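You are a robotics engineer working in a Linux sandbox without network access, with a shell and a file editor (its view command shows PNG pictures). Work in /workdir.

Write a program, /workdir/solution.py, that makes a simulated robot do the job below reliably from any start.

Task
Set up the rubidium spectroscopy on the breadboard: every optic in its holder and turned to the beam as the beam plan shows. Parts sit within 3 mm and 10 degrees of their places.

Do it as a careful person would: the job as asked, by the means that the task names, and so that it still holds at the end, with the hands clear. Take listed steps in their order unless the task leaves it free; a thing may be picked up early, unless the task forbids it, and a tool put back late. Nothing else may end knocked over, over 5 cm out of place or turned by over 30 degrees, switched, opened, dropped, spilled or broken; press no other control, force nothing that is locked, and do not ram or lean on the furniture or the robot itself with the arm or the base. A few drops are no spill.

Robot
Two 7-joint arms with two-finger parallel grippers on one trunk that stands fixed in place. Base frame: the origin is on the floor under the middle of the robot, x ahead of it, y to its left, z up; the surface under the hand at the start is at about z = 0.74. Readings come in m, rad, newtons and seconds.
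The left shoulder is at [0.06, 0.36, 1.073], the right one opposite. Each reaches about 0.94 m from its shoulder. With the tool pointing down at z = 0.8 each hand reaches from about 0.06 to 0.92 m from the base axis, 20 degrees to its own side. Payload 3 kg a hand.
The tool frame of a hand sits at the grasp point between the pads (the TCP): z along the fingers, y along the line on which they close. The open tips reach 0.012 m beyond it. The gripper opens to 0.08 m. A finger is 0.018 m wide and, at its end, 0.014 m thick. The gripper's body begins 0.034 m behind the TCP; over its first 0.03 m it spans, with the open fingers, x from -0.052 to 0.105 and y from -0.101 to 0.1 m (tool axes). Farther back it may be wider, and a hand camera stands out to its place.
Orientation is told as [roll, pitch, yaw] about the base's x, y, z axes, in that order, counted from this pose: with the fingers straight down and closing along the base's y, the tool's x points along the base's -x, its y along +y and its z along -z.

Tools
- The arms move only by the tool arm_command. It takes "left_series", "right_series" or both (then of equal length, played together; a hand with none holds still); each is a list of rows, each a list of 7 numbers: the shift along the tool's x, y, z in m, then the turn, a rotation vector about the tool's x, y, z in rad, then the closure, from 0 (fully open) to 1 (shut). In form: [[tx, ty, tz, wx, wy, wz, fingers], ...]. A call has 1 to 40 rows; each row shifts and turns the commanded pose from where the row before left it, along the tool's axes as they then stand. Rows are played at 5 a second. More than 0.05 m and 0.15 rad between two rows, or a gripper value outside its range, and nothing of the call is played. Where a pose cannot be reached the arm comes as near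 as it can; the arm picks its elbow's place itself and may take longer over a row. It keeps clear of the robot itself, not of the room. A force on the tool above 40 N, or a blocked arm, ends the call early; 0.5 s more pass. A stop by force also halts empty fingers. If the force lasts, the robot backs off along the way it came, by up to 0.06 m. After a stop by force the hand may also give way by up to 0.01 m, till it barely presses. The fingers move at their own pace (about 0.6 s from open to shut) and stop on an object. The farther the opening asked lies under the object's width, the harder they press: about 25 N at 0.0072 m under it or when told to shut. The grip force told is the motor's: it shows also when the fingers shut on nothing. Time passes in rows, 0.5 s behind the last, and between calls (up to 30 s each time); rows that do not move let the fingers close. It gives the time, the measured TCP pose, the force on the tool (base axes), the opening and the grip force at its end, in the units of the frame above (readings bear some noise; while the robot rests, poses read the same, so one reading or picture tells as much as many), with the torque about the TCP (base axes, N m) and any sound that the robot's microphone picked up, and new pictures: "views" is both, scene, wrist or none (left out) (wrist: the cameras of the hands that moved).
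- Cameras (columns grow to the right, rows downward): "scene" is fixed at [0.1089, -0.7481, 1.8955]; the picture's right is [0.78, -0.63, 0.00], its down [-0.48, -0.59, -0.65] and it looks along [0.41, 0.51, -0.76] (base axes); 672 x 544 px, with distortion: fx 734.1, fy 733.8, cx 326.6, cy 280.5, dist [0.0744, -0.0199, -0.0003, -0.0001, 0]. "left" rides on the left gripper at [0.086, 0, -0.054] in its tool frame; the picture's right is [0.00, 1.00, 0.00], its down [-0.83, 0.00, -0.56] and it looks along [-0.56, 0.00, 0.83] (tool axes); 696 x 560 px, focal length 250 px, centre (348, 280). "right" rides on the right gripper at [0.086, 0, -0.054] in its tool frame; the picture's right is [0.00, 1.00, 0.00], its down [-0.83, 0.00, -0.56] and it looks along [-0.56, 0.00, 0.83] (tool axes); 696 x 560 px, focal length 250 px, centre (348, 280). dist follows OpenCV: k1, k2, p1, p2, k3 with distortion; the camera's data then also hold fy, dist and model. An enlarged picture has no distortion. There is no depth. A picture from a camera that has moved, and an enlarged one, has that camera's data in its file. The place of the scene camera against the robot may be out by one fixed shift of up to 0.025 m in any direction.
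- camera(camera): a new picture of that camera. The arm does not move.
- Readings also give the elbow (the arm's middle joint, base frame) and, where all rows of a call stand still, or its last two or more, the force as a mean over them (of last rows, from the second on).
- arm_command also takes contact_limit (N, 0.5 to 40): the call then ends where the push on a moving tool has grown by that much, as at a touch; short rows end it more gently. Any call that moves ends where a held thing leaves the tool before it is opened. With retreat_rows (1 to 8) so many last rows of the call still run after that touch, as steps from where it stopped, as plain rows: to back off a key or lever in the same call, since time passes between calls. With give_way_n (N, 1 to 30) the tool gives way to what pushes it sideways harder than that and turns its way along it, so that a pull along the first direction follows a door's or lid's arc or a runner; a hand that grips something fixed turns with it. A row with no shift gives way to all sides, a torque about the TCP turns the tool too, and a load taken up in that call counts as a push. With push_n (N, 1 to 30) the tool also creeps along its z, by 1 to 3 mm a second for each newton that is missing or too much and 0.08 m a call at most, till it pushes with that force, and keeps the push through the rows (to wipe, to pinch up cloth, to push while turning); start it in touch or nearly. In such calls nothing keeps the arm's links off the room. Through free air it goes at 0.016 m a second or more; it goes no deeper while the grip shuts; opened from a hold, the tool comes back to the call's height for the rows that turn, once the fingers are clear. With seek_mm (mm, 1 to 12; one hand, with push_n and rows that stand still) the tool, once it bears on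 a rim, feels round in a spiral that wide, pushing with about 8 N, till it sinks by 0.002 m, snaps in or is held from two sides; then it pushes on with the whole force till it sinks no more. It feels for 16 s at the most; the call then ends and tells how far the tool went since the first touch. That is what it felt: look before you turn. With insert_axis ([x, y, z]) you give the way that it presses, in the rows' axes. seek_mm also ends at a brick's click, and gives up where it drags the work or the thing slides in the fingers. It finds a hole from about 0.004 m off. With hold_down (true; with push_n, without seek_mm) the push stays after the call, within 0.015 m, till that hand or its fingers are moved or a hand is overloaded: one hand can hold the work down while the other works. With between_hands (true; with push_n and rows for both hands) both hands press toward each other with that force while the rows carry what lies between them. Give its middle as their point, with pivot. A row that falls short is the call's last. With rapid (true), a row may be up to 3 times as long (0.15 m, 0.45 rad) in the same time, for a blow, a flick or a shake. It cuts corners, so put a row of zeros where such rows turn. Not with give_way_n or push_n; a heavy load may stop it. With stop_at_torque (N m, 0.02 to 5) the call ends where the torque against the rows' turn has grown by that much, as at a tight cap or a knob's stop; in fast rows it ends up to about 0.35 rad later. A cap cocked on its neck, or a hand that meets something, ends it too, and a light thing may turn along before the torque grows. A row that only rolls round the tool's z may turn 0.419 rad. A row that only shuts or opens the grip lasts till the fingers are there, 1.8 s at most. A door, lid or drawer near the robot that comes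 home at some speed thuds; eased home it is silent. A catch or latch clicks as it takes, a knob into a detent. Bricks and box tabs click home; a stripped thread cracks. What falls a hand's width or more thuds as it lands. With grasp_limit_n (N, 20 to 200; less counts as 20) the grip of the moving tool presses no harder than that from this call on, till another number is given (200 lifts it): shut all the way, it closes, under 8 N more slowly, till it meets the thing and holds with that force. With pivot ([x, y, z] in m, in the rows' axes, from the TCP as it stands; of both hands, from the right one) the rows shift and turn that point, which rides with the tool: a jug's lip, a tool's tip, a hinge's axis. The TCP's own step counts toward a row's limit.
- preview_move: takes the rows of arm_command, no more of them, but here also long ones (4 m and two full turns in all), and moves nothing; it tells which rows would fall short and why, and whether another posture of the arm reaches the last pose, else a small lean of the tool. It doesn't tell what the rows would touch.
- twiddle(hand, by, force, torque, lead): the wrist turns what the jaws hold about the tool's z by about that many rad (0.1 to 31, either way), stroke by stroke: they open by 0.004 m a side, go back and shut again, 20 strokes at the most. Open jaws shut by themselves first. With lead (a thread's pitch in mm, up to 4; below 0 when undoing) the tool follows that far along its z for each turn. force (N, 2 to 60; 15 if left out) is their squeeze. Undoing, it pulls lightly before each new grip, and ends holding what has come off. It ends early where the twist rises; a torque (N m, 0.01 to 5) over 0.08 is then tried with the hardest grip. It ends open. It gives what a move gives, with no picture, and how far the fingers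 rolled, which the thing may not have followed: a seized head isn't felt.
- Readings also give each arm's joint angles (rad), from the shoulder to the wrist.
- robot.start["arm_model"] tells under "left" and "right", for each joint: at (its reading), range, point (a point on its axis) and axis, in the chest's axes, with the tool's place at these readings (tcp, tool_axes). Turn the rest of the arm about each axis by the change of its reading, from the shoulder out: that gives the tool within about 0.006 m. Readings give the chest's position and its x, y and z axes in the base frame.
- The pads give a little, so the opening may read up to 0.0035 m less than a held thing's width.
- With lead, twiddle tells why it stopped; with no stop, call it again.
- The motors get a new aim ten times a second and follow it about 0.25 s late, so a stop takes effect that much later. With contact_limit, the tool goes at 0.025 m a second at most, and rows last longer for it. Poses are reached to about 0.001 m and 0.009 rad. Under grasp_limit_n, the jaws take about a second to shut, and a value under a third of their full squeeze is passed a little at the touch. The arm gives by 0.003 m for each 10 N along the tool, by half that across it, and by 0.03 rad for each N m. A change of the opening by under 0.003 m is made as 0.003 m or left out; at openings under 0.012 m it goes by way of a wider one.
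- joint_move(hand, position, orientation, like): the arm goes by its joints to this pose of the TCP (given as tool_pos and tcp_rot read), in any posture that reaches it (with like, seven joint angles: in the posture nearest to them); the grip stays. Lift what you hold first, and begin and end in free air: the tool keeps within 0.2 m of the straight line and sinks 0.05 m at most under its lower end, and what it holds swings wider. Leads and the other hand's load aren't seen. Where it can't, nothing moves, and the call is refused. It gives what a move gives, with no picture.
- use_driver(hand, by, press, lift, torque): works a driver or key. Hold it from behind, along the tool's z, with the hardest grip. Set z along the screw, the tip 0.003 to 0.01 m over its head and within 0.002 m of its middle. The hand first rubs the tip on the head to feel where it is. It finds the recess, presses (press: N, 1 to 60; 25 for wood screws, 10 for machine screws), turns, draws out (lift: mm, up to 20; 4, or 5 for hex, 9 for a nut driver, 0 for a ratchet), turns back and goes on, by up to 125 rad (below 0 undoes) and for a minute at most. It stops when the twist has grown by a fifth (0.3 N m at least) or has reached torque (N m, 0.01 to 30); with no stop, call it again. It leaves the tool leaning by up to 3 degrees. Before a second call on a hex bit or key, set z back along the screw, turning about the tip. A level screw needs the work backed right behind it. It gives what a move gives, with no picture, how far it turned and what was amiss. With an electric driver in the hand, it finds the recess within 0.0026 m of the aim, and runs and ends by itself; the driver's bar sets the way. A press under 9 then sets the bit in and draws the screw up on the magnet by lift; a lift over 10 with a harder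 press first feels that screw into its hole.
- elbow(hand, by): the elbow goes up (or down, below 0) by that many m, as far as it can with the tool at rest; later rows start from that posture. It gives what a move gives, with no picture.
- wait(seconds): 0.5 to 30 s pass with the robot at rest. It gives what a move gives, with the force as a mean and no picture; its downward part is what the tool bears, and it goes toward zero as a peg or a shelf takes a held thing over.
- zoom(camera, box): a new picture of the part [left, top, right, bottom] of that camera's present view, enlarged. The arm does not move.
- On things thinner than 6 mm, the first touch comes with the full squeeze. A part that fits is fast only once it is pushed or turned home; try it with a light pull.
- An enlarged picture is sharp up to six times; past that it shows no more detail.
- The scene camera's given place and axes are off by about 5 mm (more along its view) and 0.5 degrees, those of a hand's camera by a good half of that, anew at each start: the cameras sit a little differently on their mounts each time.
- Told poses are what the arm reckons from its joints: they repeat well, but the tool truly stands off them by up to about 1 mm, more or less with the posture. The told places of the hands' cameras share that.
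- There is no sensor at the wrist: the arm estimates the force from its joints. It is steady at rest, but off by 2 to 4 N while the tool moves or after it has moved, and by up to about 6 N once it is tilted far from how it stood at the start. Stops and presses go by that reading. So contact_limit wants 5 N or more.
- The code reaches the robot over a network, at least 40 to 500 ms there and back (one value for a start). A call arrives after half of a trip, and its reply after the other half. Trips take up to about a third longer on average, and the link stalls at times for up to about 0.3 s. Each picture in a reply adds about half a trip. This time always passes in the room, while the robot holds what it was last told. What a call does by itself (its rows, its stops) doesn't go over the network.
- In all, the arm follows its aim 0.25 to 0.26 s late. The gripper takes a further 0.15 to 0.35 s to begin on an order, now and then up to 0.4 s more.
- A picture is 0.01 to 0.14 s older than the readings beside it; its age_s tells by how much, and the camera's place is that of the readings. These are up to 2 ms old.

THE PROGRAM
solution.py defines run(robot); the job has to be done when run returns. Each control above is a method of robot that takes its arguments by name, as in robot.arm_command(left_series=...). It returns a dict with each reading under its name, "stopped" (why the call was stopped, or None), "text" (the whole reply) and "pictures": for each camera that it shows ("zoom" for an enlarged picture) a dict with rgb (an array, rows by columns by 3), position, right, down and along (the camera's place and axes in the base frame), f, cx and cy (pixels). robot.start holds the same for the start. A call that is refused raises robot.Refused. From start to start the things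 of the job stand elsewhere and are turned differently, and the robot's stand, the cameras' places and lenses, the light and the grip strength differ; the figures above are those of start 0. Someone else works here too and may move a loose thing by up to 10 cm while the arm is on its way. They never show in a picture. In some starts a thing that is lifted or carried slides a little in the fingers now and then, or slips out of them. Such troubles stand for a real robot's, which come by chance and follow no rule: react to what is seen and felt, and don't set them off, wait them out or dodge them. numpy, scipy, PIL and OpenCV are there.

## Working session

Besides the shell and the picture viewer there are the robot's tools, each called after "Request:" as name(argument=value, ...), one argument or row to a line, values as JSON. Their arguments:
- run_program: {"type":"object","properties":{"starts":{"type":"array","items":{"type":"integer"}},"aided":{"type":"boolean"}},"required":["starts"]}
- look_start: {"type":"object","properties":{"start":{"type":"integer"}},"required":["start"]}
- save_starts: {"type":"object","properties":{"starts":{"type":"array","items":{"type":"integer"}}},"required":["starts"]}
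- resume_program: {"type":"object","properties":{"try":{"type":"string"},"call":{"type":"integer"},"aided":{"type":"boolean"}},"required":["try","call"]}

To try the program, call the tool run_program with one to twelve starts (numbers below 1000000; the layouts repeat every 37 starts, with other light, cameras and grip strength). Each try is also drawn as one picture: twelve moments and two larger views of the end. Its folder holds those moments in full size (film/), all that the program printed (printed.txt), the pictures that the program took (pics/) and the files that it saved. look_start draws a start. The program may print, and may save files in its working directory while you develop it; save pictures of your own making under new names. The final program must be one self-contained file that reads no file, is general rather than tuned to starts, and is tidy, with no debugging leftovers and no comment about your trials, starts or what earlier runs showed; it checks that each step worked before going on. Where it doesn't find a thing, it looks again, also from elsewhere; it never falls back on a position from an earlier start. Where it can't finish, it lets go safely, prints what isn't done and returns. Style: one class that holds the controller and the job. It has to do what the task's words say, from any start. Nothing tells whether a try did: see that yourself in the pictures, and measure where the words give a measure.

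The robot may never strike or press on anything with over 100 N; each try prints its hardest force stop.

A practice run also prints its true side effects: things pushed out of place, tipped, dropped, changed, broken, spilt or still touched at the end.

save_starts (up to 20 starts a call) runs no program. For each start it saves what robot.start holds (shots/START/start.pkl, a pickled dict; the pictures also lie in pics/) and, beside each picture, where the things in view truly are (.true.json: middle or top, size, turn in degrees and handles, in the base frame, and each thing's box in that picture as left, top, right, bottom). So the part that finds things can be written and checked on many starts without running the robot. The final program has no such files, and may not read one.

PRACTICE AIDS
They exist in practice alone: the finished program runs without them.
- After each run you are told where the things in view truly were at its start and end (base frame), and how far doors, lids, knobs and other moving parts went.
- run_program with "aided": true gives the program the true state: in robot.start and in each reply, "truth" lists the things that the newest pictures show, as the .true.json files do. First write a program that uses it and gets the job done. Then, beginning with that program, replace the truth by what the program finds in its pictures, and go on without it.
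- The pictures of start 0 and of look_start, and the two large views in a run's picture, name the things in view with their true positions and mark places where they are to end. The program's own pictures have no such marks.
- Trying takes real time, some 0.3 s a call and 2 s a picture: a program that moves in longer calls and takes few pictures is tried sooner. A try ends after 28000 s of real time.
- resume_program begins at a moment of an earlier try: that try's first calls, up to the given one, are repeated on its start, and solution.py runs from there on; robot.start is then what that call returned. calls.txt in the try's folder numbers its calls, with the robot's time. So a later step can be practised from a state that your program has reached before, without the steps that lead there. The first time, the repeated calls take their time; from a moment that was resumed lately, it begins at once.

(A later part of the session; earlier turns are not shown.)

```bash
cd /workdir && cat src/e_job.py
```

```text
# ---------------------------------------------------------------- the job

LIMITS = (2.2, 3.6, 5.5, 12)
# The limits of cost and the stages of goals with which a move is sought, in turn.
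ESCALATION = (*product(LIMITS[:2], range(2)), *product(LIMITS[2:], range(3)), (LIMITS[-1], 3))
MOST_MOVES, MOVES_EACH, MOST_TOURS = 80, 7, 9
LOW_OPTICS = ('cube', 'cell')
ROWS = (0,) * 4 + (1,) * 7 + (2,) * 3
# Survey stations of the left camera (x, y from the board's middle, yaw); the right camera takes their mirror image.
STATIONS = ((-0.22, 0.42, 0), (-0.22, 0.12, 0), (0, 0.12, 0), (0, 0.10, 80), (0, 0.42, 0), (0, 0.52, -80), (0, 0.24, -80))
SEARCH_ORDER = ('collimator', 'photodiode', 'yellow waveplate', 'lens', 'cube', 'filter', 'blue waveplate', 'cell',
                'mirror', 'dump', 'iris')


class SpectroscopyBuilder:
    """Drives the two arms and keeps track of what stands where."""

    def __init__(self, robot):
        self.robot, self.readings = robot, robot.start
        self.arms = [self.describe_arm(side) for side in SIDES]
        self.board, self.furniture, self.holders, self.seats = None, [], [], []
        self.parts, self.vouched, self.routes, self.tours = [], [], {}, 0
        self.failed, self.refused = [], []

    # ------------------------------------------------------------ controller

    def describe_arm(self, side):
        name = SIDES[side]
        model = self.readings['arm_model'][name]
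        chest = frame(self.readings['chest position'], np.array(self.readings['chest axes']).T)
        arm = Record(side=side, name=name, chest=chest, at=np.array(model['at']), limits=np.array(model['range']),
                     points=np.array(model['point']), axes=unit(np.array(model['axis'])),
                     tool_at_start=frame(model['tcp'], np.array(model['tool_axes']).T),
                     shoulder=carry(chest, np.array(model['point'][0])),
                     rest=frame((0.33, side * 0.58, 1.1), DOWN), mount=np.eye(4), closure=0.0, load=None, hold=None)
        arm.aim = self.tool(arm)
        arm.lens = inverse(arm.aim) @ develop(self.readings['pictures'][name], arm.mount, []).told
        return arm

    def tool(self, arm):
        axes = Rotation.from_euler('xyz', self.readings[arm.name + '_tcp_rot']).as_matrix() @ DOWN
        return frame(self.readings[arm.name + '_tool_pos'], axes)

    def gap(self, arm):
        return self.readings[arm.name + '_finger_gap']

    @staticmethod
    def rows_through(poses, closure, stride=0.048, twist=0.145):
        """Rows that lead from the first pose through the others."""
        rows = []
        for start, end in zip(poses, poses[1:]):
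            step = inverse(start) @ end
            turning = turn_of(axes_of(step))
            count = int(max(length(place(step)) / stride, length(turning) / twist)) + 1
            rows += [[*map(float, turn(-turning * k / count) @ place(step) / count), *map(float, turning / count),
                      closure] for k in range(count)]
        return rows

    def follow(self, arm, poses, stride=0.048, **options):
        """Moves the tool through the poses; tells whether it came to the last."""
        rows = self.rows_through([arm.aim, *poses], arm.closure, stride)
        for first in range(0, len(rows), 40):
            self.readings = self.robot.arm_command(**{arm.name + '_series': rows[first:first + 40]}, views='none',
                                                   **options)
            if self.readings['stopped']:
                break
        off = inverse(poses[-1]) @ self.tool(arm)
        shift, twist = place(off), turn_of(axes_of(off))
        drift = 0.015 * length(place(poses[-1]) - place(arm.aim))
        if self.readings['stopped'] or length(shift) > 0.004 + drift or length(twist) > 0.04:
            arm.aim = self.tool(arm)
            return False
        trust = 0.3 if len(rows) > 3 else 0.0
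        arm.aim = poses[-1] @ frame(shift * (0.7 if drift > MM and length(shift) > 0.002 else trust), turn(twist * trust))
        return True

    def set_gap(self, arm, gap):
        arm.closure = float(np.clip(1 - gap / FULL_GAP, 0, 1))
        return self.follow(arm, [arm.aim])

    def lifted(self, arm, tools):
        """The poses raised as far as needed for the hand, the wrist and the load to pass over everything."""
        corners = np.concatenate([one.corners for one in (*HAND, FINGERS[1][0], FINGERS[-1][0])])
        corners = np.r_[corners, corners[-16:] + Y * FULL_GAP / 2, corners[-16:] - Y * FULL_GAP / 2,
                        about(Z, np.arange(0, 360, 30)) @ (0.15, 0, -0.207)]
        if arm.load:
            corners = np.r_[corners, carry(arm.hold, arm.load.body.corners)]
        return frame(Z * np.maximum(CLEAR_HEIGHT - carry(tools, corners)[..., 2].min(-1), 0)[..., None]) @ tools

    def route(self, arm, start, goal):
        """Poses from one raised pose to another that keep off the cards."""
        start, goal, cards = bearing(arm, start), bearing(arm, goal), self.cards()
        for bow in np.arange(0, 0.2, 0.03):
            span = goal - start
            count = int(max((length(span[:3]) + 3 * bow) / 0.046, length(span[3:]) / 0.135)) + 1
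            share = np.arange(1, count + 1)[:, None] / count
            back = bow * np.minimum(1, 4 * np.minimum(share, 1 - share))
            poses = self.lifted(arm, frame(-X * back) @ tool_at(start + span * share))
            load = carry(poses @ arm.hold, arm.load.body.corners) if arm.load else place(poses)
            if hand_clear(cards, poses[:-1], FULL_GAP * (1 - arm.closure)).all() and above(cards, load).min() > 0:
                break
        return list(poses)

    def rise(self, arm):
        """Straight up, slowly at first, to where the hand and its load clear everything."""
        top = self.lifted(arm, arm.aim)
        climb = top[2, 3] - arm.aim[2, 3]
        if climb < 0.002:
            return True
        slow = [frame(Z * height) @ arm.aim for height in (0.003, 0.008, 0.015, 0.024, 0.036) if height < climb]
        return self.follow(arm, [*slow, top], 0.025)

    def free_hand(self, arm):
        """Rises, and opens the fingers wide unless they hold something."""
        self.rise(arm)
        if arm.closure > 0 and not arm.load:
            self.set_gap(arm, FULL_GAP)

    def travel(self, arm, goal):
        """Up, and over everything to the place above a pose. The other arm makes room first."""
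        for other in self.arms:
            if other is not arm and length(place(other.aim) - place(other.rest)) > 0.05:
                self.retire(other)
        return self.rise(arm) and self.follow(arm, self.route(arm, arm.aim, self.lifted(arm, goal)))

    def retire(self, arm):
        self.rise(arm)
        if not self.follow(arm, self.route(arm, arm.aim, arm.rest)):
            self.untangle(arm)

    def untangle(self, arm):
        """Brings an arm that fell short of its aim back to a plain posture."""
        self.rise(arm)
        self.follow(arm, [frame(Z * max(1.05 - arm.aim[2, 3], 0) - X * 0.05) @ arm.aim])
        try:
            self.readings = self.robot.joint_move(hand=arm.name, position=[float(v) for v in place(arm.rest)],
                                                  orientation=[0.0, 0.0, 0.0], like=[float(v) for v in arm.at])
        except self.robot.Refused:
            pass
        arm.aim = self.tool(arm)

    def in_reach(self, arm, tools):
        """Asks the robot whether the arm can go down to each of the poses in turn."""
        poses = [arm.aim]
        for tool in tools:
            top = self.lifted(arm, tool)
            way = self.route(arm, self.lifted(arm, poses[-1]), top)
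            poses += [*way[3::4], top, tool, top]
        try:
            reply = self.robot.preview_move(**{arm.name + '_series': self.rows_through(poses, arm.closure, 1, 1)[:40]})
        except self.robot.Refused:
            return True
        return 'every row is in reach' in reply['text']

    def come_over(self, arm, tool):
        """Travels to the place above a pose; tells whether the arm, as it then stands, has room to go down to it."""
        if not self.travel(arm, tool):
            return False
        joints = postures(arm, tool[None], self.readings[arm.name + '_joint angles'])[0]
        return wrist_clear(arm, joints, relief([*self.fixtures(), *self.resting()]))[0]

    # ------------------------------------------------------------ looking

    def fixtures(self):
        return [self.board, *self.furniture]

    def cards(self):
        return relief([thing for thing in self.furniture if thing.body is CARD])

    def resting(self, *but):
        """The optics that are known and not in a hand."""
        but = (*but, *(arm.load for arm in self.arms))
        return [part for part in self.parts if all(part is not other for other in but)]

    def forget(self, *parts):
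        self.parts = [part for part in self.parts if all(part is not other for other in parts)]

    def view_of(self, arm, picture):
        tool = develop(picture, arm.mount, []).told @ inverse(arm.lens)
        blockers = [(tool @ frame(Y * side * self.gap(arm) / 2), FINGERS[side]) for side in SIDES] + [(tool, [PALM])]
        view = develop(picture, arm.mount, blockers)
        view.side, view.tool, view.past_hand = arm.side, tool, view.open
        if arm.load:
            view.open = develop(picture, arm.mount, [*blockers, (tool @ arm.hold, arm.load.body.solids)]).open
        if self.furniture:
            explain(view, [Record(body=TABLE, pose=self.board.pose), *self.fixtures()])
        return view

    def picture(self, arm):
        return self.view_of(arm, self.robot.camera(camera=arm.name)['pictures'][arm.name])

    def close_up(self, arm, points):
        """An enlarged picture that shows the points."""
        first = self.robot.start['pictures'][arm.name]
        size = np.array(first['rgb'].shape[1::-1])
        camera = Record(pose=self.tool(arm) @ arm.lens @ arm.mount, f=first['f'], centre=(first['cx'], first['cy']))
        pixels = project(camera, points)[0]
        half = size / 2 * np.clip((np.ptp(pixels, axis=0) / size).max() * 1.25, 0.3, 0.9)
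        middle = np.clip((pixels.min(0) + pixels.max(0)) / 2, half, size - half)
        reply = self.robot.zoom(camera=arm.name, box=[int(v) for v in (*(middle - half), *(middle + half))])
        return self.view_of(arm, reply['pictures']['zoom'])

    def look_at(self, arm, point, eyes, towards):
        """A picture of a point from a side other than the given eyes', with the hand near the given pose."""
        yaw, ahead, aside = np.array(list(product(np.arange(0, 360, 20), (0.02, 0.07, 0.12, 0.18),
                                                  (-0.1, -0.05, 0, 0.05, 0.1)))).T
        axes = about(Z, yaw) @ DOWN
        offset = np.c_[ahead - place(CAMERA)[0], aside, np.zeros(len(yaw))]
        tools = frame(np.r_[point[:2], CLEAR_HEIGHT + 0.035] + (axes @ offset[..., None])[..., 0], axes)
        sights = unit(place(tools @ CAMERA) - point)
        apart = np.abs(bearing(arm, tools) - bearing(arm, towards))
        cost = 8 * length(place(tools @ CAMERA) - point) + 0.5 * apart[:, 6] + length(apart[:, :3]) + 2 * np.abs(aside)
        for eye in eyes:
            cost += 4 * np.maximum(0.7 - np.arccos(np.clip(sights @ unit(eye - point), -1, 1)), 0)
        heights = relief(self.furniture, 0.01)
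        cost += strain(arm, tools, heights) + np.where(hand_clear(heights, tools, FULL_GAP), 0, np.inf)
        if np.isfinite(cost.min()) and not self.travel(arm, tools[cost.argmin()]):
            self.untangle(arm)
        return self.picture(arm)

    def look_round(self, point, count=3):
        arm, views = min(self.arms, key=lambda arm: length(arm.shoulder - point) - 9 * bool(arm.load)), []
        for _ in range(count):
            views.append(self.look_at(arm, point, [place(view.pose) for view in views], arm.aim))
        return views

    def tour(self, middle, shift=(0, 0)):
        """Pictures of the whole bench from both hands."""
        views, self.tours = [], self.tours + 1
        for arm in self.arms:
            self.free_hand(arm)
            for x, y, yaw in STATIONS:
                axes = about(Z, arm.side * yaw) @ DOWN
                spot = np.r_[middle[:2] + shift + (x, arm.side * y), 1.02] - axes @ place(CAMERA)
                out = (spot - arm.shoulder) * (1, 1, 0)
                if not self.travel(arm, frame(spot - unit(out) * max(length(out) - 0.77, 0), axes)):
                    self.untangle(arm)
                views.append(self.picture(arm))
        return views

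    def survey(self):
        """Finds the board, the furniture and the optics, and calibrates the hand cameras on the board's holes."""
        views = [self.view_of(arm, self.robot.start['pictures'][arm.name]) for arm in self.arms]
        board = find_board(views)[0]
        for _ in range(3):
            views = self.tour(place(board))
            board, mounts, agreeing = calibrate(views, find_board(views)[0])
            if agreeing > 150 and length(place(find_board(views)[0]) - place(board)) < 0.005:
                break
        else:
            raise RuntimeError('the breadboard was not found')
        for arm in self.arms:
            arm.mount = mounts[arm.side]
        self.board = Record(body=BOARD, pose=board)
        self.take_stock(views)

    def take_stock(self, views):
        """Brings everything up to date from the pictures of a tour."""
        self.furnish(find_furniture(views, self.board.pose))
        for view in views:
            explain(view, [Record(body=TABLE, pose=self.board.pose), *self.fixtures()])
        self.update(views, place(self.board.pose), 2.0)

    def missing(self):
        kinds = [kind for kind, *_ in PLAN]
        for part in self.parts:
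            kinds.remove(part.kind)
        return sorted(kinds, key=SEARCH_ORDER.index)

    def clues(self, part, views):
        near = best_views(views, carry(part.pose, part.body.head))
        return [evidence(view, part.kind, self.resting(part)) for view in near]

    def doubted(self, part, clues):
        """Do the pictures speak against an optic being where it is thought to be?"""
        moved = improve(part.kind, part.pose, clues, (0.006, 0.006, 0, 0, 0, 0.3), 0.002)
        here, there = rate(part.kind, np.array([part.pose, moved]), clues, 0.002)
        shift = length(carry(moved, part.body.corners) - carry(part.pose, part.body.corners)).max()
        return here < -0.08 or (there > here + 0.15 and shift > 0.004)

    def refit(self, part, views):
        """Fits an optic anew to the views; tells whether they bear it out."""
        clues = self.clues(part, views)
        sighting = settle(part.kind, part.pose, clues)
        if part.kind not in TWO_WAYS:
            reverse = settle(part.kind, sighting.pose @ frame(axes=about(Z, 180)), clues)
            if reverse.score + reverse.support > sighting.score + sighting.support + 0.04:
                sighting = reverse
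        there = sighting.score + sighting.support > 0.33 and not self.doubted(sighting, clues)
        if there:
            part.pose = sighting.pose
        return there

    def update(self, views, point, radius):
        """Fits the optics round a point anew, checks the others and searches for all that are not where they were."""
        gone = []
        for part in self.resting():
            centre, clues = carry(part.pose, part.body.centre), self.clues(part, views)
            if len(clues) > 1 and (not self.refit(part, views) if length((centre - point)[:2]) < radius
                                   else self.doubted(part, clues)):
                gone.append(part)
        self.forget(*gone)
        for strict in (True, False):
            for kind in self.missing():
                self.find(kind, views, [carry(part.pose, part.body.head) for part in gone if part.kind == kind], strict)

    def find(self, kind, views, hints, strict):
        """Searches the views for one optic of a kind, and notes it."""
        xs = self.board.pose[0, 3] + np.arange(-0.22, 0.36, 0.004)
        ys = self.board.pose[1, 3] + np.arange(-0.62, 0.62, 0.004)
        clues = [evidence(view, kind, self.resting()) for view in views]
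        count = {'mirror': 5, 'dump': 8, 'iris': 10}.get(kind, 3)
        spots = [*hot_spots(kind, clues, xs, ys, count, self.cards()), *hints]
        sighting = search(kind, spots, clues, self.fixtures(), self.resting(), self.seats, strict)
        if sighting:
            sighting.moved, sighting.handy, sighting.stuck = 0, None, None
            self.parts.append(sighting)

    def look_again(self, points, everywhere=False):
        """Looks for the missing and the doubted optics round the points, then if need be on the whole bench."""
        for point in points:
            self.update(self.look_round(point, 4), point, 0.13)
        for again in (False, True):
            if (self.missing() or (everywhere and not again)) and self.tours < MOST_TOURS:
                self.take_stock(self.tour(place(self.board.pose), (-0.06, 0.05) if self.tours % 2 else (0, 0)))
        self.vouched = [part for part in self.resting()
                        if any(length(carry(part.pose, part.body.centre) - point) < 0.03 for point in points)]

    def surprises(self, views, point, *but):
        """Checks the things round a point in new pictures; gives the places of those that have moved."""
        places = []
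        for part in self.resting(*but, *self.vouched):
            centre = carry(part.pose, part.body.centre)
            clues = self.clues(part, views) if length(centre - point) < 0.22 else []
            if clues and self.doubted(part, clues):
                places.append(centre)
        return places

    # ------------------------------------------------------------ planning

    def furnish(self, furniture):
        """Notes the stands and cards, and lists the holders of the plan in its order and the stands' sockets."""
        self.furniture, self.holders = furniture, []
        for (kind, x, y, degrees), row in zip(PLAN, ROWS):
            pose = self.board.pose @ frame(np.array([x, y, 63 if kind == 'cell' else 6]) * MM, about(Z, degrees))
            self.holders.append(Record(kind=kind, row=row, pose=pose, body=SHAPES[kind],
                                       form=SEATS['cradle' if kind == 'cell' else 'holder']))
        sockets = [Record(kind=None, pose=stand.pose @ frame(np.array([x, y, 11]) * MM), form=SEATS['socket'])
                   for stand in furniture if stand.body is not CARD for x, y in SOCKETS[stand.side]]
        self.seats = self.holders + sockets

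    @staticmethod
    def targets(kind, seat, any_turn=False):
        """The poses that an optic may have in a seat."""
        if kind == 'cell':
            turns = (about(Z, [0, 180])[:, None] @ about(X, [0, -15, 15, -30, 30])).reshape(-1, 3, 3)
        else:
            turns = about(Z, np.arange(0, 360, 30) if any_turn else [0, 180] if kind in TWO_WAYS else [0])
        return [Record(pose=seat.pose @ frame(axes=axes), seat=seat, cost=0.5 * (any_turn and bool(seat.kind)))
                for axes in turns]

    @staticmethod
    def is_level(kind, pose):
        return abs(pose[2, 0]) < 0.07 if kind == 'cell' else pose[2, 2] > 0.99

    def sits_in(self, part, seat):
        return length(place(part.pose) - place(seat.pose)) < 0.003 and self.is_level(part.kind, part.pose)

    def is_placed(self, part, seat):
        along = (inverse(seat.pose) @ part.pose)[0, 0]
        return part.kind == seat.kind and self.sits_in(part, seat) \
            and (abs(along) if part.kind in TWO_WAYS else along) > np.cos(np.radians(5))

    def open_jobs(self):
        """The optics that are not yet in place, each with its holder, in the plan's order."""
        seats = [seat for seat in self.holders if not any(self.is_placed(p, seat) for p in self.parts)]
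        loose = [part for part in self.parts if not any(self.is_placed(part, seat) for seat in self.holders)]
        if not (seats and loose):
            return []
        cost = [[length(place(part.pose) - place(seat.pose)) ** 2 - self.sits_in(part, seat) + 100 * (part.kind != seat.kind)
                 for part in loose] for seat in seats]
        return [(loose[j], seats[i]) for i, j in zip(*linear_sum_assignment(cost)) if loose[j].kind == seats[i].kind]
```

```bash
cd /workdir && cat src/g_steps.py
```

```text
    # ------------------------------------------------------------ taking

    def creep(self, arm, *poses):
        """Moves slowly and stops at a touch."""
        return self.follow(arm, poses, contact_limit=8)

    def still_as_known(self, views, point, *but):
        """Are the things round a point where they were? If not, they are found again."""
        places = self.surprises(views, point, *but)
        if places:
            self.look_again(places[:2])
        return not places

    def remeasure(self, move, views):
        """Fits the optic in close views and gives the move adjusted to that, or None."""
        part = move.part
        if not self.refit(part, views) or self.doubted(part, self.clues(part, views[-1:])):
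            self.look_again([carry(part.pose, part.body.centre)])
            return None
        if move.target.seat and self.is_placed(part, move.target.seat):
            return None
        for ways, more in (([move.way], 0.7), (None, 1.5)):
            option = self.best_move(part, [move.target], self.resting(part), move.cost + more, arms=[move.arm], ways=ways)
            if option:
                return option
        return None

    def inspect(self, move):
        """Looks at an optic from the side and from right over it; gives the move, with the hand over it, or None."""
        arm, part = move.arm, move.part
        self.free_hand(arm)
        centre, grasp = carry(part.pose, part.body.centre), part.pose @ move.hold
        eyes, views = [place(self.lifted(arm, grasp) @ CAMERA)], []
        for _ in range(1 if part.pose[2, 2] > 0.99 else 2):
            views.append(self.look_at(arm, centre, eyes, grasp))
            eyes.append(place(views[-1].pose))
        move = self.still_as_known(views, centre, part) and self.remeasure(move, views)
        for _ in range(3):
            if not move:
                break
            grasp, goal = part.pose @ move.hold, move.target.pose @ move.hold
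            if not self.in_reach(arm, [grasp, goal]):
                self.refused.append((arm.side, move.target.pose @ move.way.pose if self.in_reach(arm, [grasp])
                                     else part.pose @ move.way.pose))
                break
            if not self.come_over(arm, grasp):
                self.refused.append((arm.side, part.pose @ move.way.pose))
                self.untangle(arm)
                break
            self.set_gap(arm, move.gap)
            tips = carry(grasp, np.array(list(product((-0.01, 0.01), (-0.055, 0.055), [0.012]))))
            clearance = carry(part.pose, part.body.corners)[:, 2].max() + 0.012 - tips[:, 2].min()
            if not self.creep(arm, frame(Z * min(clearance, arm.aim[2, 3] - grasp[2, 3])) @ grasp):
                self.mishap(move)
                break
            views.append(self.picture(arm))
            way, move = move.way, self.still_as_known(views[-1:], centre, part) and self.remeasure(move, views)
            if move and move.way is way:
                return move
        return None

    def mishap(self, move):
        """After a bump or an empty grip: looks again, and all over the bench if this grasp has failed before."""
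        self.look_again([carry(move.part.pose, move.part.body.centre)],
                        self.among(self.failed, move.arm, move.part.pose @ move.way.pose))

    def take(self, planned):
        """Inspects and grips an optic; gives the move as made, or None. A grasp that fails twice is given up."""
        grasp = planned.part.pose @ planned.way.pose
        move = self.inspect(planned)
        if move and self.grip(move):
            return move
        (self.refused if self.among(self.failed, planned.arm, grasp) else self.failed).append((planned.arm.side, grasp))
        return None

    def grip(self, move):
        """Goes down round the optic and shuts the fingers; tells whether they hold it."""
        arm, grasp = move.arm, move.part.pose @ move.hold
        self.vouched = []
        if abs(self.gap(arm) - move.gap) > 0.002:
            self.set_gap(arm, move.gap)
        self.creep(arm, frame(Z * (arm.aim[2, 3] - grasp[2, 3])) @ grasp, grasp)
        off = place(inverse(self.tool(arm)) @ grasp)
        if length(off) < 0.003:
            self.set_gap(arm, 0)
            if -0.004 < self.gap(arm) - move.way.width < 0.004:
                arm.load, arm.hold = move.part, frame(off * (1, 0, 1)) @ inverse(move.hold)
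                return True
            self.set_gap(arm, max(move.gap, self.gap(arm) + 0.008))
        self.mishap(move)
        return False

    def drag(self, move):
        """Presses the fingertips lightly on an optic and draws it along."""
        arm, centre = move.arm, carry(move.part.pose, move.part.body.centre)
        self.free_hand(arm)
        if not (self.in_reach(arm, [move.tool]) and self.come_over(arm, move.tool)):
            self.refused.append((arm.side, move.tool))
            self.untangle(arm)
        elif self.still_as_known([self.picture(arm)], centre):
            self.set_gap(arm, 0)
            if not self.creep(arm, frame(-Z * 0.008) @ move.tool) and arm.aim[2, 3] - move.tool[2, 3] < 0.005:
                pressed = frame(-Z * 0.002) @ arm.aim
                self.follow(arm, [pressed, frame(move.shift) @ pressed], contact_limit=16)
            self.free_hand(arm)
            self.vouched = []
            self.look_again([centre + move.shift / 2])

    # ------------------------------------------------------------ putting

    def holding(self, arm):
        """Is the load still between the fingers? If it was felt to leave, they first get time to shut."""
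        if 'left the tool' in str(self.readings['stopped']):
            self.set_gap(arm, 0)
        return self.gap(arm) > 0.004

    def load_guesses(self, arm, pose, tool):
        """Poses to which the load may have slid, swung or rolled in the fingers."""
        axes, kind = axes_of(tool), arm.load.kind
        guesses = [nudged(pose, np.r_[axes @ (x, 0, z), axes[:, 1] * swung], place(tool))
                   for x, z, swung in product((-0.005, 0, 0.005), (0, 0.005, 0.01), (-0.2, 0, 0.2))]
        if kind in ROUND_HEADS:
            guesses += list(rolled(kind, pose, [-15, -10, -5, 5, 10, 15]))
        if kind == 'cell' and self.gap(arm) > 0.06:
            guesses += list(pose @ frame(axes=about(Z, [-30, -20, -10, -5, 5, 10, 20, 30])))
        return guesses

    def measure_load(self, arm, view, seat=None):
        """Fits the optic in the fingers anew; tells how well the fit is borne out."""
        kind, body, pose, axes = arm.load.kind, arm.load.body, view.tool @ arm.hold, axes_of(view.tool)
        view = Record(**{**vars(view), 'open': view.past_hand.copy()})
        if seat and seat.kind != 'cell':
            paint(view.open, view, seat.pose, seat.form.solids, 0)
        fits = [refine(body, pose, [view], (0.002, 0.0005, 0.001, 0.02, 0.06, 0.03), axes=axes)]
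        for guess in self.load_guesses(arm, fits[0][0], view.tool):
            fitted, support = refine(body, guess, [view], (0.004, 0.0005, 0.004, 0.02, 0.2, 0.03), axes=axes)
            fits.append((fitted, support - (0.07 if seat else 0.04)))
        fitted, support = max(fits, key=lambda fit: fit[1])
        eye = carry(inverse(pose), place(view.pose))
        post_hidden = (np.abs(eye[:2]) < eye[2] * np.array([0.39, 0.21])).all()
        if kind in ROUND_HEADS and post_hidden:
            up = pose[:3, 2] @ axes_of(fitted)
            fitted = rolled(kind, fitted, np.degrees(np.arctan2(up[0], up[2])))
        arm.hold = inverse(view.tool) @ fitted
        return support

    def seat_view(self, arm, seat):
        """An enlarged picture of the load and its seat."""
        rim = carry(seat.pose, seat.form.corners[seat.form.corners[:, 2] > -0.02])
        return self.close_up(arm, np.r_[rim, carry(arm.aim @ arm.hold, arm.load.body.corners)])

    def sight_seat(self, arm, target):
        """The target's pose as a picture of the load over its seat shows it."""
        seat, view = target.seat, self.seat_view(arm, target.seat)
        self.measure_load(arm, view)
        slack = 0.0015 if seat.kind else 0.003
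        fitted, support = refine(seat.form, seat.pose, [view], (slack, slack, 0.0002, 0.001, 0.001, 0.01))
        return fitted @ inverse(seat.pose) @ target.pose if support > 0.3 else target.pose

    def push_home(self, arm, goal, rim):
        """Goes slowly past a seat's rim, feeling for the bore if a post stops there; tells if it met the bottom."""
        arm.aim = self.tool(arm)
        past = self.creep(arm, frame(Z * (arm.aim[2, 3] - goal[2, 3])) @ goal, frame(Z * (rim + 0.004)) @ goal) \
            and self.follow(arm, [frame(Z * (rim - 0.006)) @ goal], 0.0015, contact_limit=10)
        if not past and self.holding(arm) and arm.load.kind != 'cell' and abs(arm.aim[2, 3] - goal[2, 3] - rim) < 0.006:
            self.follow(arm, [arm.aim] * 2, push_n=10, seek_mm=4, insert_axis=[float(v) for v in -arm.aim[2, :3]])
            arm.aim = self.tool(arm)
        left = arm.aim[2, 3] - goal[2, 3]
        if not self.holding(arm) or left > rim - 0.004:
            return False
        return not self.follow(arm, [frame(-Z * (left + 0.008)) @ arm.aim], 0.002, contact_limit=8)

    def lower(self, arm, target):
        """Lowers the load into a seat or onto a top; tells whether it got all the way."""
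        goal, seat = target.pose @ inverse(arm.hold), target.seat
        if seat is None:
            self.creep(arm, self.lifted(arm, goal), frame(-Z * MM) @ goal)
            return self.holding(arm) and self.tool(arm)[2, 3] - goal[2, 3] < 0.004
        rim = seat.form.corners[:, 2].max() - arm.load.body.corners[:, 2].min()
        hover = frame(Z * (rim + 0.01))
        if not self.creep(arm, self.lifted(arm, goal), hover @ goal):
            return False
        slide = 0.0
        for _ in range(4 if seat.kind == 'cell' else 3):
            sighted = self.sight_seat(arm, target) @ frame(X * slide)
            goal = sighted @ inverse(arm.hold)
            bears = self.push_home(arm, goal, rim)
            if not self.holding(arm):
                break
            self.measure_load(arm, self.seat_view(arm, seat), seat)
            pose = self.tool(arm) @ arm.hold
            off = place(pose) - place(sighted)
            if bears and abs(off[2]) < 0.003 and length(off) < 0.006 and self.is_level(arm.load.kind, pose):
                return True
            if seat.kind == 'cell':
                slide -= 0.0012 * np.sign(pose[2, 0])
            self.follow(arm, [frame(Z * (place(hover @ goal) - place(arm.aim))) @ arm.aim], 0.006)
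        return False

    def release(self, move):
        """Opens the fingers, rises and looks at what was put down."""
        arm, part = move.arm, move.part
        arm.load, part.pose, self.vouched = None, unrolled(part.kind, move.target.pose), []
        self.set_gap(arm, move.gap)
        self.free_hand(arm)
        meant, there = part.pose, self.refit(part, [self.picture(arm)])
        shift = length(carry(part.pose, part.body.corners) - carry(meant, part.body.corners)).max()
        part.pose = meant
        if not there or shift > 0.004:
            self.look_again([carry(part.pose, part.body.centre)])

    def with_load(self, move, failed):
        """The move as the optic now sits in the fingers: to its target, else to a spare seat or a free patch."""
        arm, part, width = move.arm, move.part, move.way.width
        holds = np.array([inverse(arm.hold)] * 2)
        way = Record(pose=holds[0], width=width, dislike=0, holds=holds, gaps=np.array([move.gap, width + 0.005]),
                     costs=np.array([0.0, 1.0]))
        choices = (lambda: [move.target], lambda: self.spare_targets(part) if len(failed) < 2 else [],
                   lambda: self.floor_targets(part, 20), lambda: self.spare_targets(part))
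        for choice in choices:
            targets = [one for one in choice() if all(length(place(one.pose) - spot) > 0.005 for spot in failed)]
            option = self.best_move(part, targets, self.resting(), LIMITS[-1], arms=[arm], ways=[way])
            if option:
                return option
        return None

    def deliver(self, move):
        """Carries the optic to its target and puts it there; if that fails, somewhere safe."""
        arm, way, failed = move.arm, move.way, []
        for _ in range(6):
            goal = move.target.pose @ inverse(arm.hold)
            arrived = self.come_over(arm, goal)
            if not self.holding(arm):
                break
            if not arrived:
                self.refused += [(arm.side, goal), (arm.side, move.target.pose @ way.pose)]
            view = self.picture(arm)
            if self.measure_load(arm, view) < 0.2:
                break
            calm = self.still_as_known([view], place(goal))
            target, move = move.target, self.with_load(move, failed)
            if not (move and self.holding(arm)):
                break
            if calm and move.target is target:
                if self.lower(arm, target):
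                    self.release(move)
                    return
                if not self.holding(arm):
                    break
                failed.append(place(target.pose))
                self.look_again([place(target.pose)], len(failed) == 2)
        self.let_go(arm)
        self.look_again([np.r_[place(arm.aim)[:2], BOARD_TOP]])

    def let_go(self, arm):
        """Sets down whatever the hand still holds on the nearest free patch, and opens the fingers."""
        if arm.load and self.holding(arm):
            spots = [place(target.pose) for target in self.floor_targets(arm.load, 40)]
            spot = min(spots, default=place(arm.aim),
                       key=lambda spot: length(spot - place(arm.aim)) + length(spot - arm.shoulder))
            self.travel(arm, frame(spot, axes_of(arm.aim)))
            if self.holding(arm):
                self.creep(arm, frame(Z * (TABLE_TOP - arm.aim[2, 3])) @ arm.aim)
        if arm.load:
            self.forget(arm.load)
            self.set_gap(arm, self.gap(arm) + 0.015)
            arm.load = None
        self.rise(arm)

    # ------------------------------------------------------------ the whole job

    def check_board(self):
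        """Measures every optic on the board once more, each from several sides."""
        views = []
        for x, y in ((0.05, 0.15), (0.03, 0.03), (-0.03, -0.14)):
            views += self.look_round(carry(self.board.pose, np.array([x, y, 0.06])))
        self.update(views, place(self.board.pose), 0.25)
        self.look_again([])
        for part in self.parts:
            part.stuck = None

    def build(self):
        self.survey()
        self.look_again([])
        checked = False
        for _ in range(MOST_MOVES):
            move = self.next_move()
            if move is None and checked:
                break
            checked = move is None
            if move is None:
                self.check_board()
            elif move.way is None:
                move.part.moved += 1
                self.drag(move)
            elif move := self.take(move):
                move.part.moved += 1
                self.deliver(move)

    def run(self):
        try:
            self.build()
        except (self.robot.Refused, RuntimeError) as trouble:
            print('Stopped early:', trouble)
        for arm in self.arms:
            self.let_go(arm)
            self.retire(arm)
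        done = [index for index, seat in enumerate(self.holders) if any(self.is_placed(p, seat) for p in self.parts)]
        left = [kind for index, (kind, *_) in enumerate(PLAN) if index not in done]
        print('Not in place: ' + ', '.join(left) if left else 'All optics are in place.')


def run(robot):
    SpectroscopyBuilder(robot).run()
```

```bash
cd /workdir && cat src/d_grasp.py
```

```text
# ---------------------------------------------------------------- the hand, its grips and the arm

SIDES = {1: 'left', -1: 'right'}
DOWN = np.diag([-1.0, 1.0, -1.0])
FULL_GAP = 0.08
FULL_STRETCH = 0.717
CLEAR_HEIGHT = 0.865
CAMERA = frame((0.086, 0, -0.054), np.array([Y, unit(np.array([-0.83, 0, -0.56])), unit(np.array([-0.56, 0, 0.83]))]).T)

# The hand in the tool's frame, in millimetres; the fingers are shut.
FINGERS = {side: [box((0, side * 7.25, 3), (18, 14.5, 18), 'hand'),
                  solid([(x, side * y, z) for x in (-10.5, 10.5)
                         for y, z in ((1, -6), (15.5, -6), (27, -24), (27, -34), (6, -34))], 'hand')] for side in SIDES}
PALM = box((0, 0, -42), (48, 208, 16), 'hand')
HAND = [box((0, 0, -98), (50, 212, 132), 'hand'), box((-40, 0, -61), (30, 38, 46), 'hand'),
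        solid([(x, y, z) for y in (-21, 21) for x, z in ((93, -41), (114, -71), (68, -57), (90, -88))], 'hand'),
        box((52, 0, -84), (56, 24, 34), 'hand'), rod((0, 0, -160), Z, 96, 90, 'hand', 12)]


def block_grips(middle, size, dislikes):
    """The grips across a block, along those of its axes for which a dislike is given."""
    return [(middle, (np.array(size) / 2 - 1) * (1 - axis), axis, size @ axis, SQUARE, dislike)
            for axis, dislike in zip((X, Y, Z), dislikes)]


# Grips: the middle and half size of the patch that the pads may touch, the closing axis, the width, the turns that
# the grip allows, and how little it is liked.
SQUARE, ROUND_X, ROUND_Y = np.eye(3)[None], about(X, np.arange(-60, 61, 15)), about(Y, np.arange(-60, 61, 15))
ASKEW = (about(Z, [-30, -20, -10, 0, 10, 20, 30])[:, None] @ about(X, [0, 5, 10])).reshape(-1, 3, 3)
BY_POST = ((0, 0, 21), (0, 0, 16), X, 12.6, about(Z, np.arange(-90, 90, 15)), 2.5)
RING_GRIPS = (((0, 0, 57), (0, 6, 0), X, 37.5, ROUND_Y, 0), ((0, 0, 71), (9, 0, 3), Y, 12, SQUARE, 1), BY_POST)
GRIPS = {
    'iris': RING_GRIPS, 'blue waveplate': RING_GRIPS, 'yellow waveplate': RING_GRIPS, 'lens': RING_GRIPS,
    'mirror': (*block_grips((0, 3.9, 57), (38, 10, 38), (0, 99, 0.8)),
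               ((0, -0.3, 57), (17, 0, 17), Y, 18.5, SQUARE, 2), BY_POST),
    'collimator': (*block_grips((0, 0, 55), (30, 14, 34), (0, 1.2, 1.2)),
                   ((0, -18, 57), (0, 9, 0), X, 16, ROUND_Y, 1.2), ((0, -5, 57), (3, 0, 3), Y, 45.6, SQUARE, 1.2),
                   BY_POST),
    'dump': (((0, 2, 57.3), (0, 12, 0), X, 23, ROUND_Y, 0), ((0, 2, 57.3), (7, 0, 7), Y, 28, SQUARE, 0.8), BY_POST),
    'cube': (*block_grips((0, 0, 42), (34, 34, 8), (0, 0)), *block_grips((0, 0, 57), (20, 20, 20), (1.8, 1.8)),
             BY_POST),
    'filter': (*block_grips((0, 0, 56), (36, 10, 36), (0, 1.4, 0.8)), BY_POST),
    'photodiode': (*block_grips((0, 4, 58.3), (32, 24, 40.6), (0, 0.8, 1.5)), BY_POST),
    'cell': (((0, 0, 0), (33, 0, 0), Y, 25, ROUND_X, 0), ((0, 0, 0), (0, 8, 8), X, 69, SQUARE, 1.6),
             ((0, 0, 0), (0, 7, 4), X, 70.5, ASKEW, 3.6)),
}
# Where the middle of the patch may lie in the tool's frame (x, z); the room beside each open finger, with its cost.
PAD_SPOTS = np.array([(side * x, 0, z) for x in (0, 3, 5, 7, 9, 12, 15, 19, 23, 27, 31) for side in (1, -1)[:1 + bool(x)]
                      for z in (-3, 0, 3, 6, 8, 10, 12, 14, 17, 20, 23, 26)], float)
FINGER_ROOMS = ((7.5, 0), (4, 0.4), (13, 0.3))


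@lru_cache(None)
def approaches(kind):
    """All directions from which the hand can grip an optic, each with the tool's pose in the optic's frame."""
    found = []
    for middle, half, closing, width, turns, dislike in GRIPS[kind]:
        ahead = np.roll(closing, 1)
        plain = np.array([np.c_[np.cross(way * closing, ahead), way * closing, ahead] for way in (1, -1)])
        for axes in (turns[:, None, None] @ about(closing, np.arange(0, 360, 15))[:, None] @ plain).reshape(-1, 3, 3):
            found.append(Record(pose=frame(np.array(middle) * MM, axes), half=half, width=width * MM, dislike=dislike,
                                holds=None))
    return found


def with_holds(approach, body):
    """Lists the tool's poses, the openings and their costs for an approach: the less the pads touch, the dearer."""
    if approach.holds is None:
        axes = axes_of(approach.pose)
        patch = np.array(list(product(*(np.arange(0.5 - half, half) if half else [0] for half in approach.half))))
        x, _, z = np.moveaxis(patch @ axes + PAD_SPOTS[:, None], -1, 0)
        touch = np.clip(np.minimum(9 - np.abs(x), np.minimum(12 - z, z + 6)) / 4, 0, 1).sum(1)
        touch **= 1 / np.count_nonzero(approach.half)
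        skin = carry(inverse(approach.pose), np.r_[body.skin[:, :3], body.edges[:, :3]])
        x, _, z = np.moveaxis(skin[np.abs(skin[:, 1]) > approach.width / 2 + 0.0022] / MM + PAD_SPOTS[:, None], -1, 0)
        fine = (touch > 4) & ~((np.abs(x) < 12) & (z < 13.5)).any(1)
        costs = approach.dislike + 0.12 * np.maximum(11 - touch, 0) + 0.025 * length(PAD_SPOTS - (0, 0, 3))
        rooms = np.array([room for room in FINGER_ROOMS if approach.width + 2 * room[0] * MM <= FULL_GAP])
        approach.holds = np.repeat(approach.pose @ frame(-PAD_SPOTS[fine] * MM), len(rooms), 0)
        approach.gaps = np.tile(approach.width + 2 * rooms[:, 0] * MM, fine.sum())
        approach.costs = (costs[fine, None] + rooms[:, 1]).ravel()
    return approach


def lattice(one, spacing):
    """Points spread over the surface of a solid."""
    low, high = one.corners.min(0), one.corners.max(0)
    steps = [np.linspace(a, b, int(np.ceil((b - a) / spacing)) + 1) for a, b in zip(low, high)]
    points = np.stack(np.meshgrid(*steps), -1).reshape(-1, 3)
    depth = (points @ one.planes[:, :3].T + one.planes[:, 3]).max(1)
    return np.r_[one.corners, one.edges[::round(spacing / 0.003), :3], points[(depth < 1e-6) & (depth > -0.7 * spacing)]]


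@lru_cache(None)
def hand_points():
    """Points on the hand, each with the side of the finger that it moves with (0 for none), in batches."""
    groups = [(lattice(one, 0.005), side) for side in SIDES for one in FINGERS[side]]
    groups += [(lattice(one, 0.009), 0) for one in HAND]
    points = np.concatenate([np.c_[group, np.tile((1, side), (len(group), 1))] for group, side in groups])
    order = np.argsort(-points[:, 2] + 0.03 * np.random.default_rng(0).normal(size=len(points)))
    return [batch.T.astype(np.float32) for batch in np.split(points[order], [60, 200, 600, 1400])]


MAP_CORNER, MAP_SIZE = (0.1, -0.95), (1200, 1900)


def tops_of(thing, extra):
    """The heights of a thing's solids on the millimetre map, grown by a margin for safety."""
    patches, inward = [], inverse(thing.pose)
    for one in thing.body.solids:
        margin = extra + (0.009 if thing.body is CARD else 0.0023)
        corners = carry(thing.pose, one.corners)[:, :2] - MAP_CORNER
        low = np.clip((corners.min(0) - margin) / MM, 0, MAP_SIZE).astype(int)
        high = np.clip((corners.max(0) + margin) / MM + 1, 0, MAP_SIZE).astype(int)
        x, y = (MAP_CORNER[k] + (np.arange(low[k], high[k]) + 0.5) * MM for k in (0, 1))
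        a, b, c, d = (one.planes @ inward).T[:, :, None, None]
        c = np.where(np.abs(c) < 1e-6, 1e-6, c)
        level = (margin * (1 - 0.5 * np.abs(c)) - a * x[:, None] - b * y - d) / c
        top, bottom = np.where(c > 0, level, np.inf).min(0), np.where(c < 0, level, -np.inf).max(0)
        patches.append((np.s_[low[0]:high[0], low[1]:high[1]], np.where(top > bottom, top, 0).astype(np.float32)))
    return patches


def relief(things, extra=0.0, floor=TABLE_TOP + MM):
    """A map of the highest point over each square millimetre of the bench."""
    heights = np.full(MAP_SIZE, floor + extra / 2, np.float32)
    for thing in things:
        known = thing.__dict__.setdefault('tops', {})
        if extra not in known or known[extra][0] is not thing.pose:
            known[extra] = thing.pose, tops_of(thing, extra)
        for cells, top in known[extra][1]:
            np.maximum(heights[cells], top, out=heights[cells])
    return heights


def above(heights, points):
    """How far each point is above a relief."""
    row, column = (((points[..., k] - MAP_CORNER[k]) / MM).astype(np.int32) for k in (0, 1))
    return points[..., 2] - heights.take(row * MAP_SIZE[1] + column, mode='clip')


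def hand_clear(heights, tools, gaps):
    """For each pose of the tool: can the hand come straight down to it?"""
    clear = np.ones(len(tools), bool)
    spread = np.reshape(gaps, (-1, 1)) / 2 * tools[:, :3, 1]
    moves = np.concatenate([tools[:, :3], spread[..., None]], 2).astype(np.float32)
    for batch in hand_points():
        if clear.any():
            clear[clear] = above(heights, np.swapaxes(moves[clear] @ batch, 1, 2)).min(1) > 0
    return clear


def hand_costs(reliefs, pose, way, chosen=np.s_[:]):
    """What each hold on an optic in a pose costs: nothing, a little if there is little room, or infinity.

    The reliefs are those for the open fingers, for the shut fingers, and one with room to spare.
    """
    tools, gaps = pose @ way.holds[chosen], way.gaps[chosen]
    costs = np.zeros(len(tools))
    for heights, openings, fine in zip(reliefs, (gaps, 0 * gaps + way.width, gaps), (np.inf, np.inf, 0.6)):
        left = np.flatnonzero(np.isfinite(costs))
        costs[left[~hand_clear(heights, tools[left], openings[left])]] += fine
    return costs


def best_hold(reliefs, pose, way, costs, bar):
    """The cheapest hold, and its cost, when the room for the hand is added to the costs; it has to beat the bar."""
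    best, order = (bar, 0), np.argsort(costs)
    for chosen in np.split(order, [3]):
        chosen = chosen[costs[chosen] < best[0]]
        if len(chosen):
            best = min(best, *zip(costs[chosen] + hand_costs(reliefs, pose, way, chosen), chosen))
    return best


def lean_of(tools):
    """The angle between the tool and straight down."""
    return np.arccos(np.clip(-tools[..., 2, 2], -1, 1))


def bearing(arm, tools):
    """Poses as position, lean vector and yaw; the yaw is counted so that the last joint stays in its range."""
    lean = unit(np.cross(-Z, tools[..., :3, 2])) * lean_of(tools)[..., None]
    level = turn(-lean) @ axes_of(tools) @ DOWN
    out = place(tools) - arm.shoulder
    middle = np.arctan2(out[..., 1], out[..., 0]) - arm.side * np.pi / 4
    yaw = middle + (np.arctan2(level[..., 1, 0], level[..., 0, 0]) - middle + np.pi) % (2 * np.pi) - np.pi
    return np.concatenate([place(tools), lean, yaw[..., None]], -1)


def tool_at(bearings):
    return frame(bearings[..., :3], turn(bearings[..., 3:6]) @ turn(bearings[..., 6:] * Z) @ DOWN)


def stretch(arm, tools):
    """Roughly how far the wrist is from the shoulder."""
    out = place(tools) - 0.207 * tools[..., :3, 2] - arm.shoulder
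    along = (out * tools[..., :3, 2]).sum(-1)
    return np.hypot(np.sqrt(np.maximum((out ** 2).sum(-1) - along ** 2, 0)) - 0.088, along)


def chain(arm, joints):
    """The joints' points and axes and the tool's pose, for rows of joint angles."""
    pose, points, axes = np.tile(arm.chest, (len(joints), 1, 1)), [], []
    for point, axis, angles in zip(arm.points, arm.axes, (joints - arm.at).T):
        points.append(carry(pose, point))
        axes.append(axes_of(pose) @ axis)
        pose = pose @ frame(point, turn(angles[:, None] * axis)) @ frame(-point)
    return np.stack(points, 1), np.stack(axes, 1), pose @ arm.tool_at_start


def postures(arm, tools, joints):
    """The joint angles to which the arm comes from the given ones for each pose of the tool, and which get there."""
    joints = np.tile(joints, (len(tools), 1))
    start, goal = bearing(arm, chain(arm, joints[:1])[2]), bearing(arm, tools)
    damping = np.diag([3e-4, 3e-4, 3e-3, 3e-4, 3e-4, 3e-4, 3e-4])
    for share in np.minimum(np.arange(1, 15) / 7, 1):
        aim = tool_at(start + (goal - start) * share)
        points, axes, tool = chain(arm, joints)
        miss = np.c_[place(aim) - place(tool), 0.15 * np.cross(axes_of(tool), axes_of(aim), axis=1).sum(2)]
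        lever = np.concatenate([np.cross(axes, place(tool)[:, None] - points), 0.3 * axes], 2)
        step = np.linalg.solve(lever @ np.swapaxes(lever, 1, 2) + damping, lever @ miss[..., None])[..., 0]
        joints = np.clip(joints + step.clip(-0.5, 0.5), *arm.limits.T)
    return joints, length(miss) < 0.0015


def wrist_clear(arm, joints, heights):
    """For each posture: are the wrist and the forearm, which runs on the wrist's inner side, above the relief?"""
    points, axes, tool = chain(arm, joints)
    wrist, elbow, inward = points[:, 5], points[:, 3], -arm.side * axes[:, 5]
    balls = [place(tool) - 0.24 * tool[:, :3, 2]]
    balls += [wrist + (elbow - wrist) * share + inward * aside
              for share, aside in product((0, 0.2, 0.4, 0.6), (-0.015, 0.035, 0.085))]
    steps = np.arange(-0.05, 0.051, 0.01)
    ball = grid_over(steps, steps, 0.0).reshape(-1, 3)
    ball = ball[length(ball) < 0.057]
    ball[:, 2] = -np.sqrt(0.061 ** 2 - (ball ** 2).sum(1))
    return above(heights, np.stack(balls, 1)[:, :, None] + ball).min((1, 2)) > 0


def strain(arm, tools, heights):
    """How awkward each pose of the tool is for the arm; infinite if out of reach or if the arm would touch."""
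    joints, reached = postures(arm, tools, arm.at)
    spare = np.minimum(joints - arm.limits[:, 0], arm.limits[:, 1] - joints).min(1)
    far = np.maximum(stretch(arm, tools) - 0.64, 0) / (FULL_STRETCH - 0.64)
    fine = reached & (spare > 0.08) & (far < 1) & wrist_clear(arm, joints, heights)
    return np.where(fine, far ** 2 + 2 * np.maximum(0.35 - spare, 0), np.inf)
```

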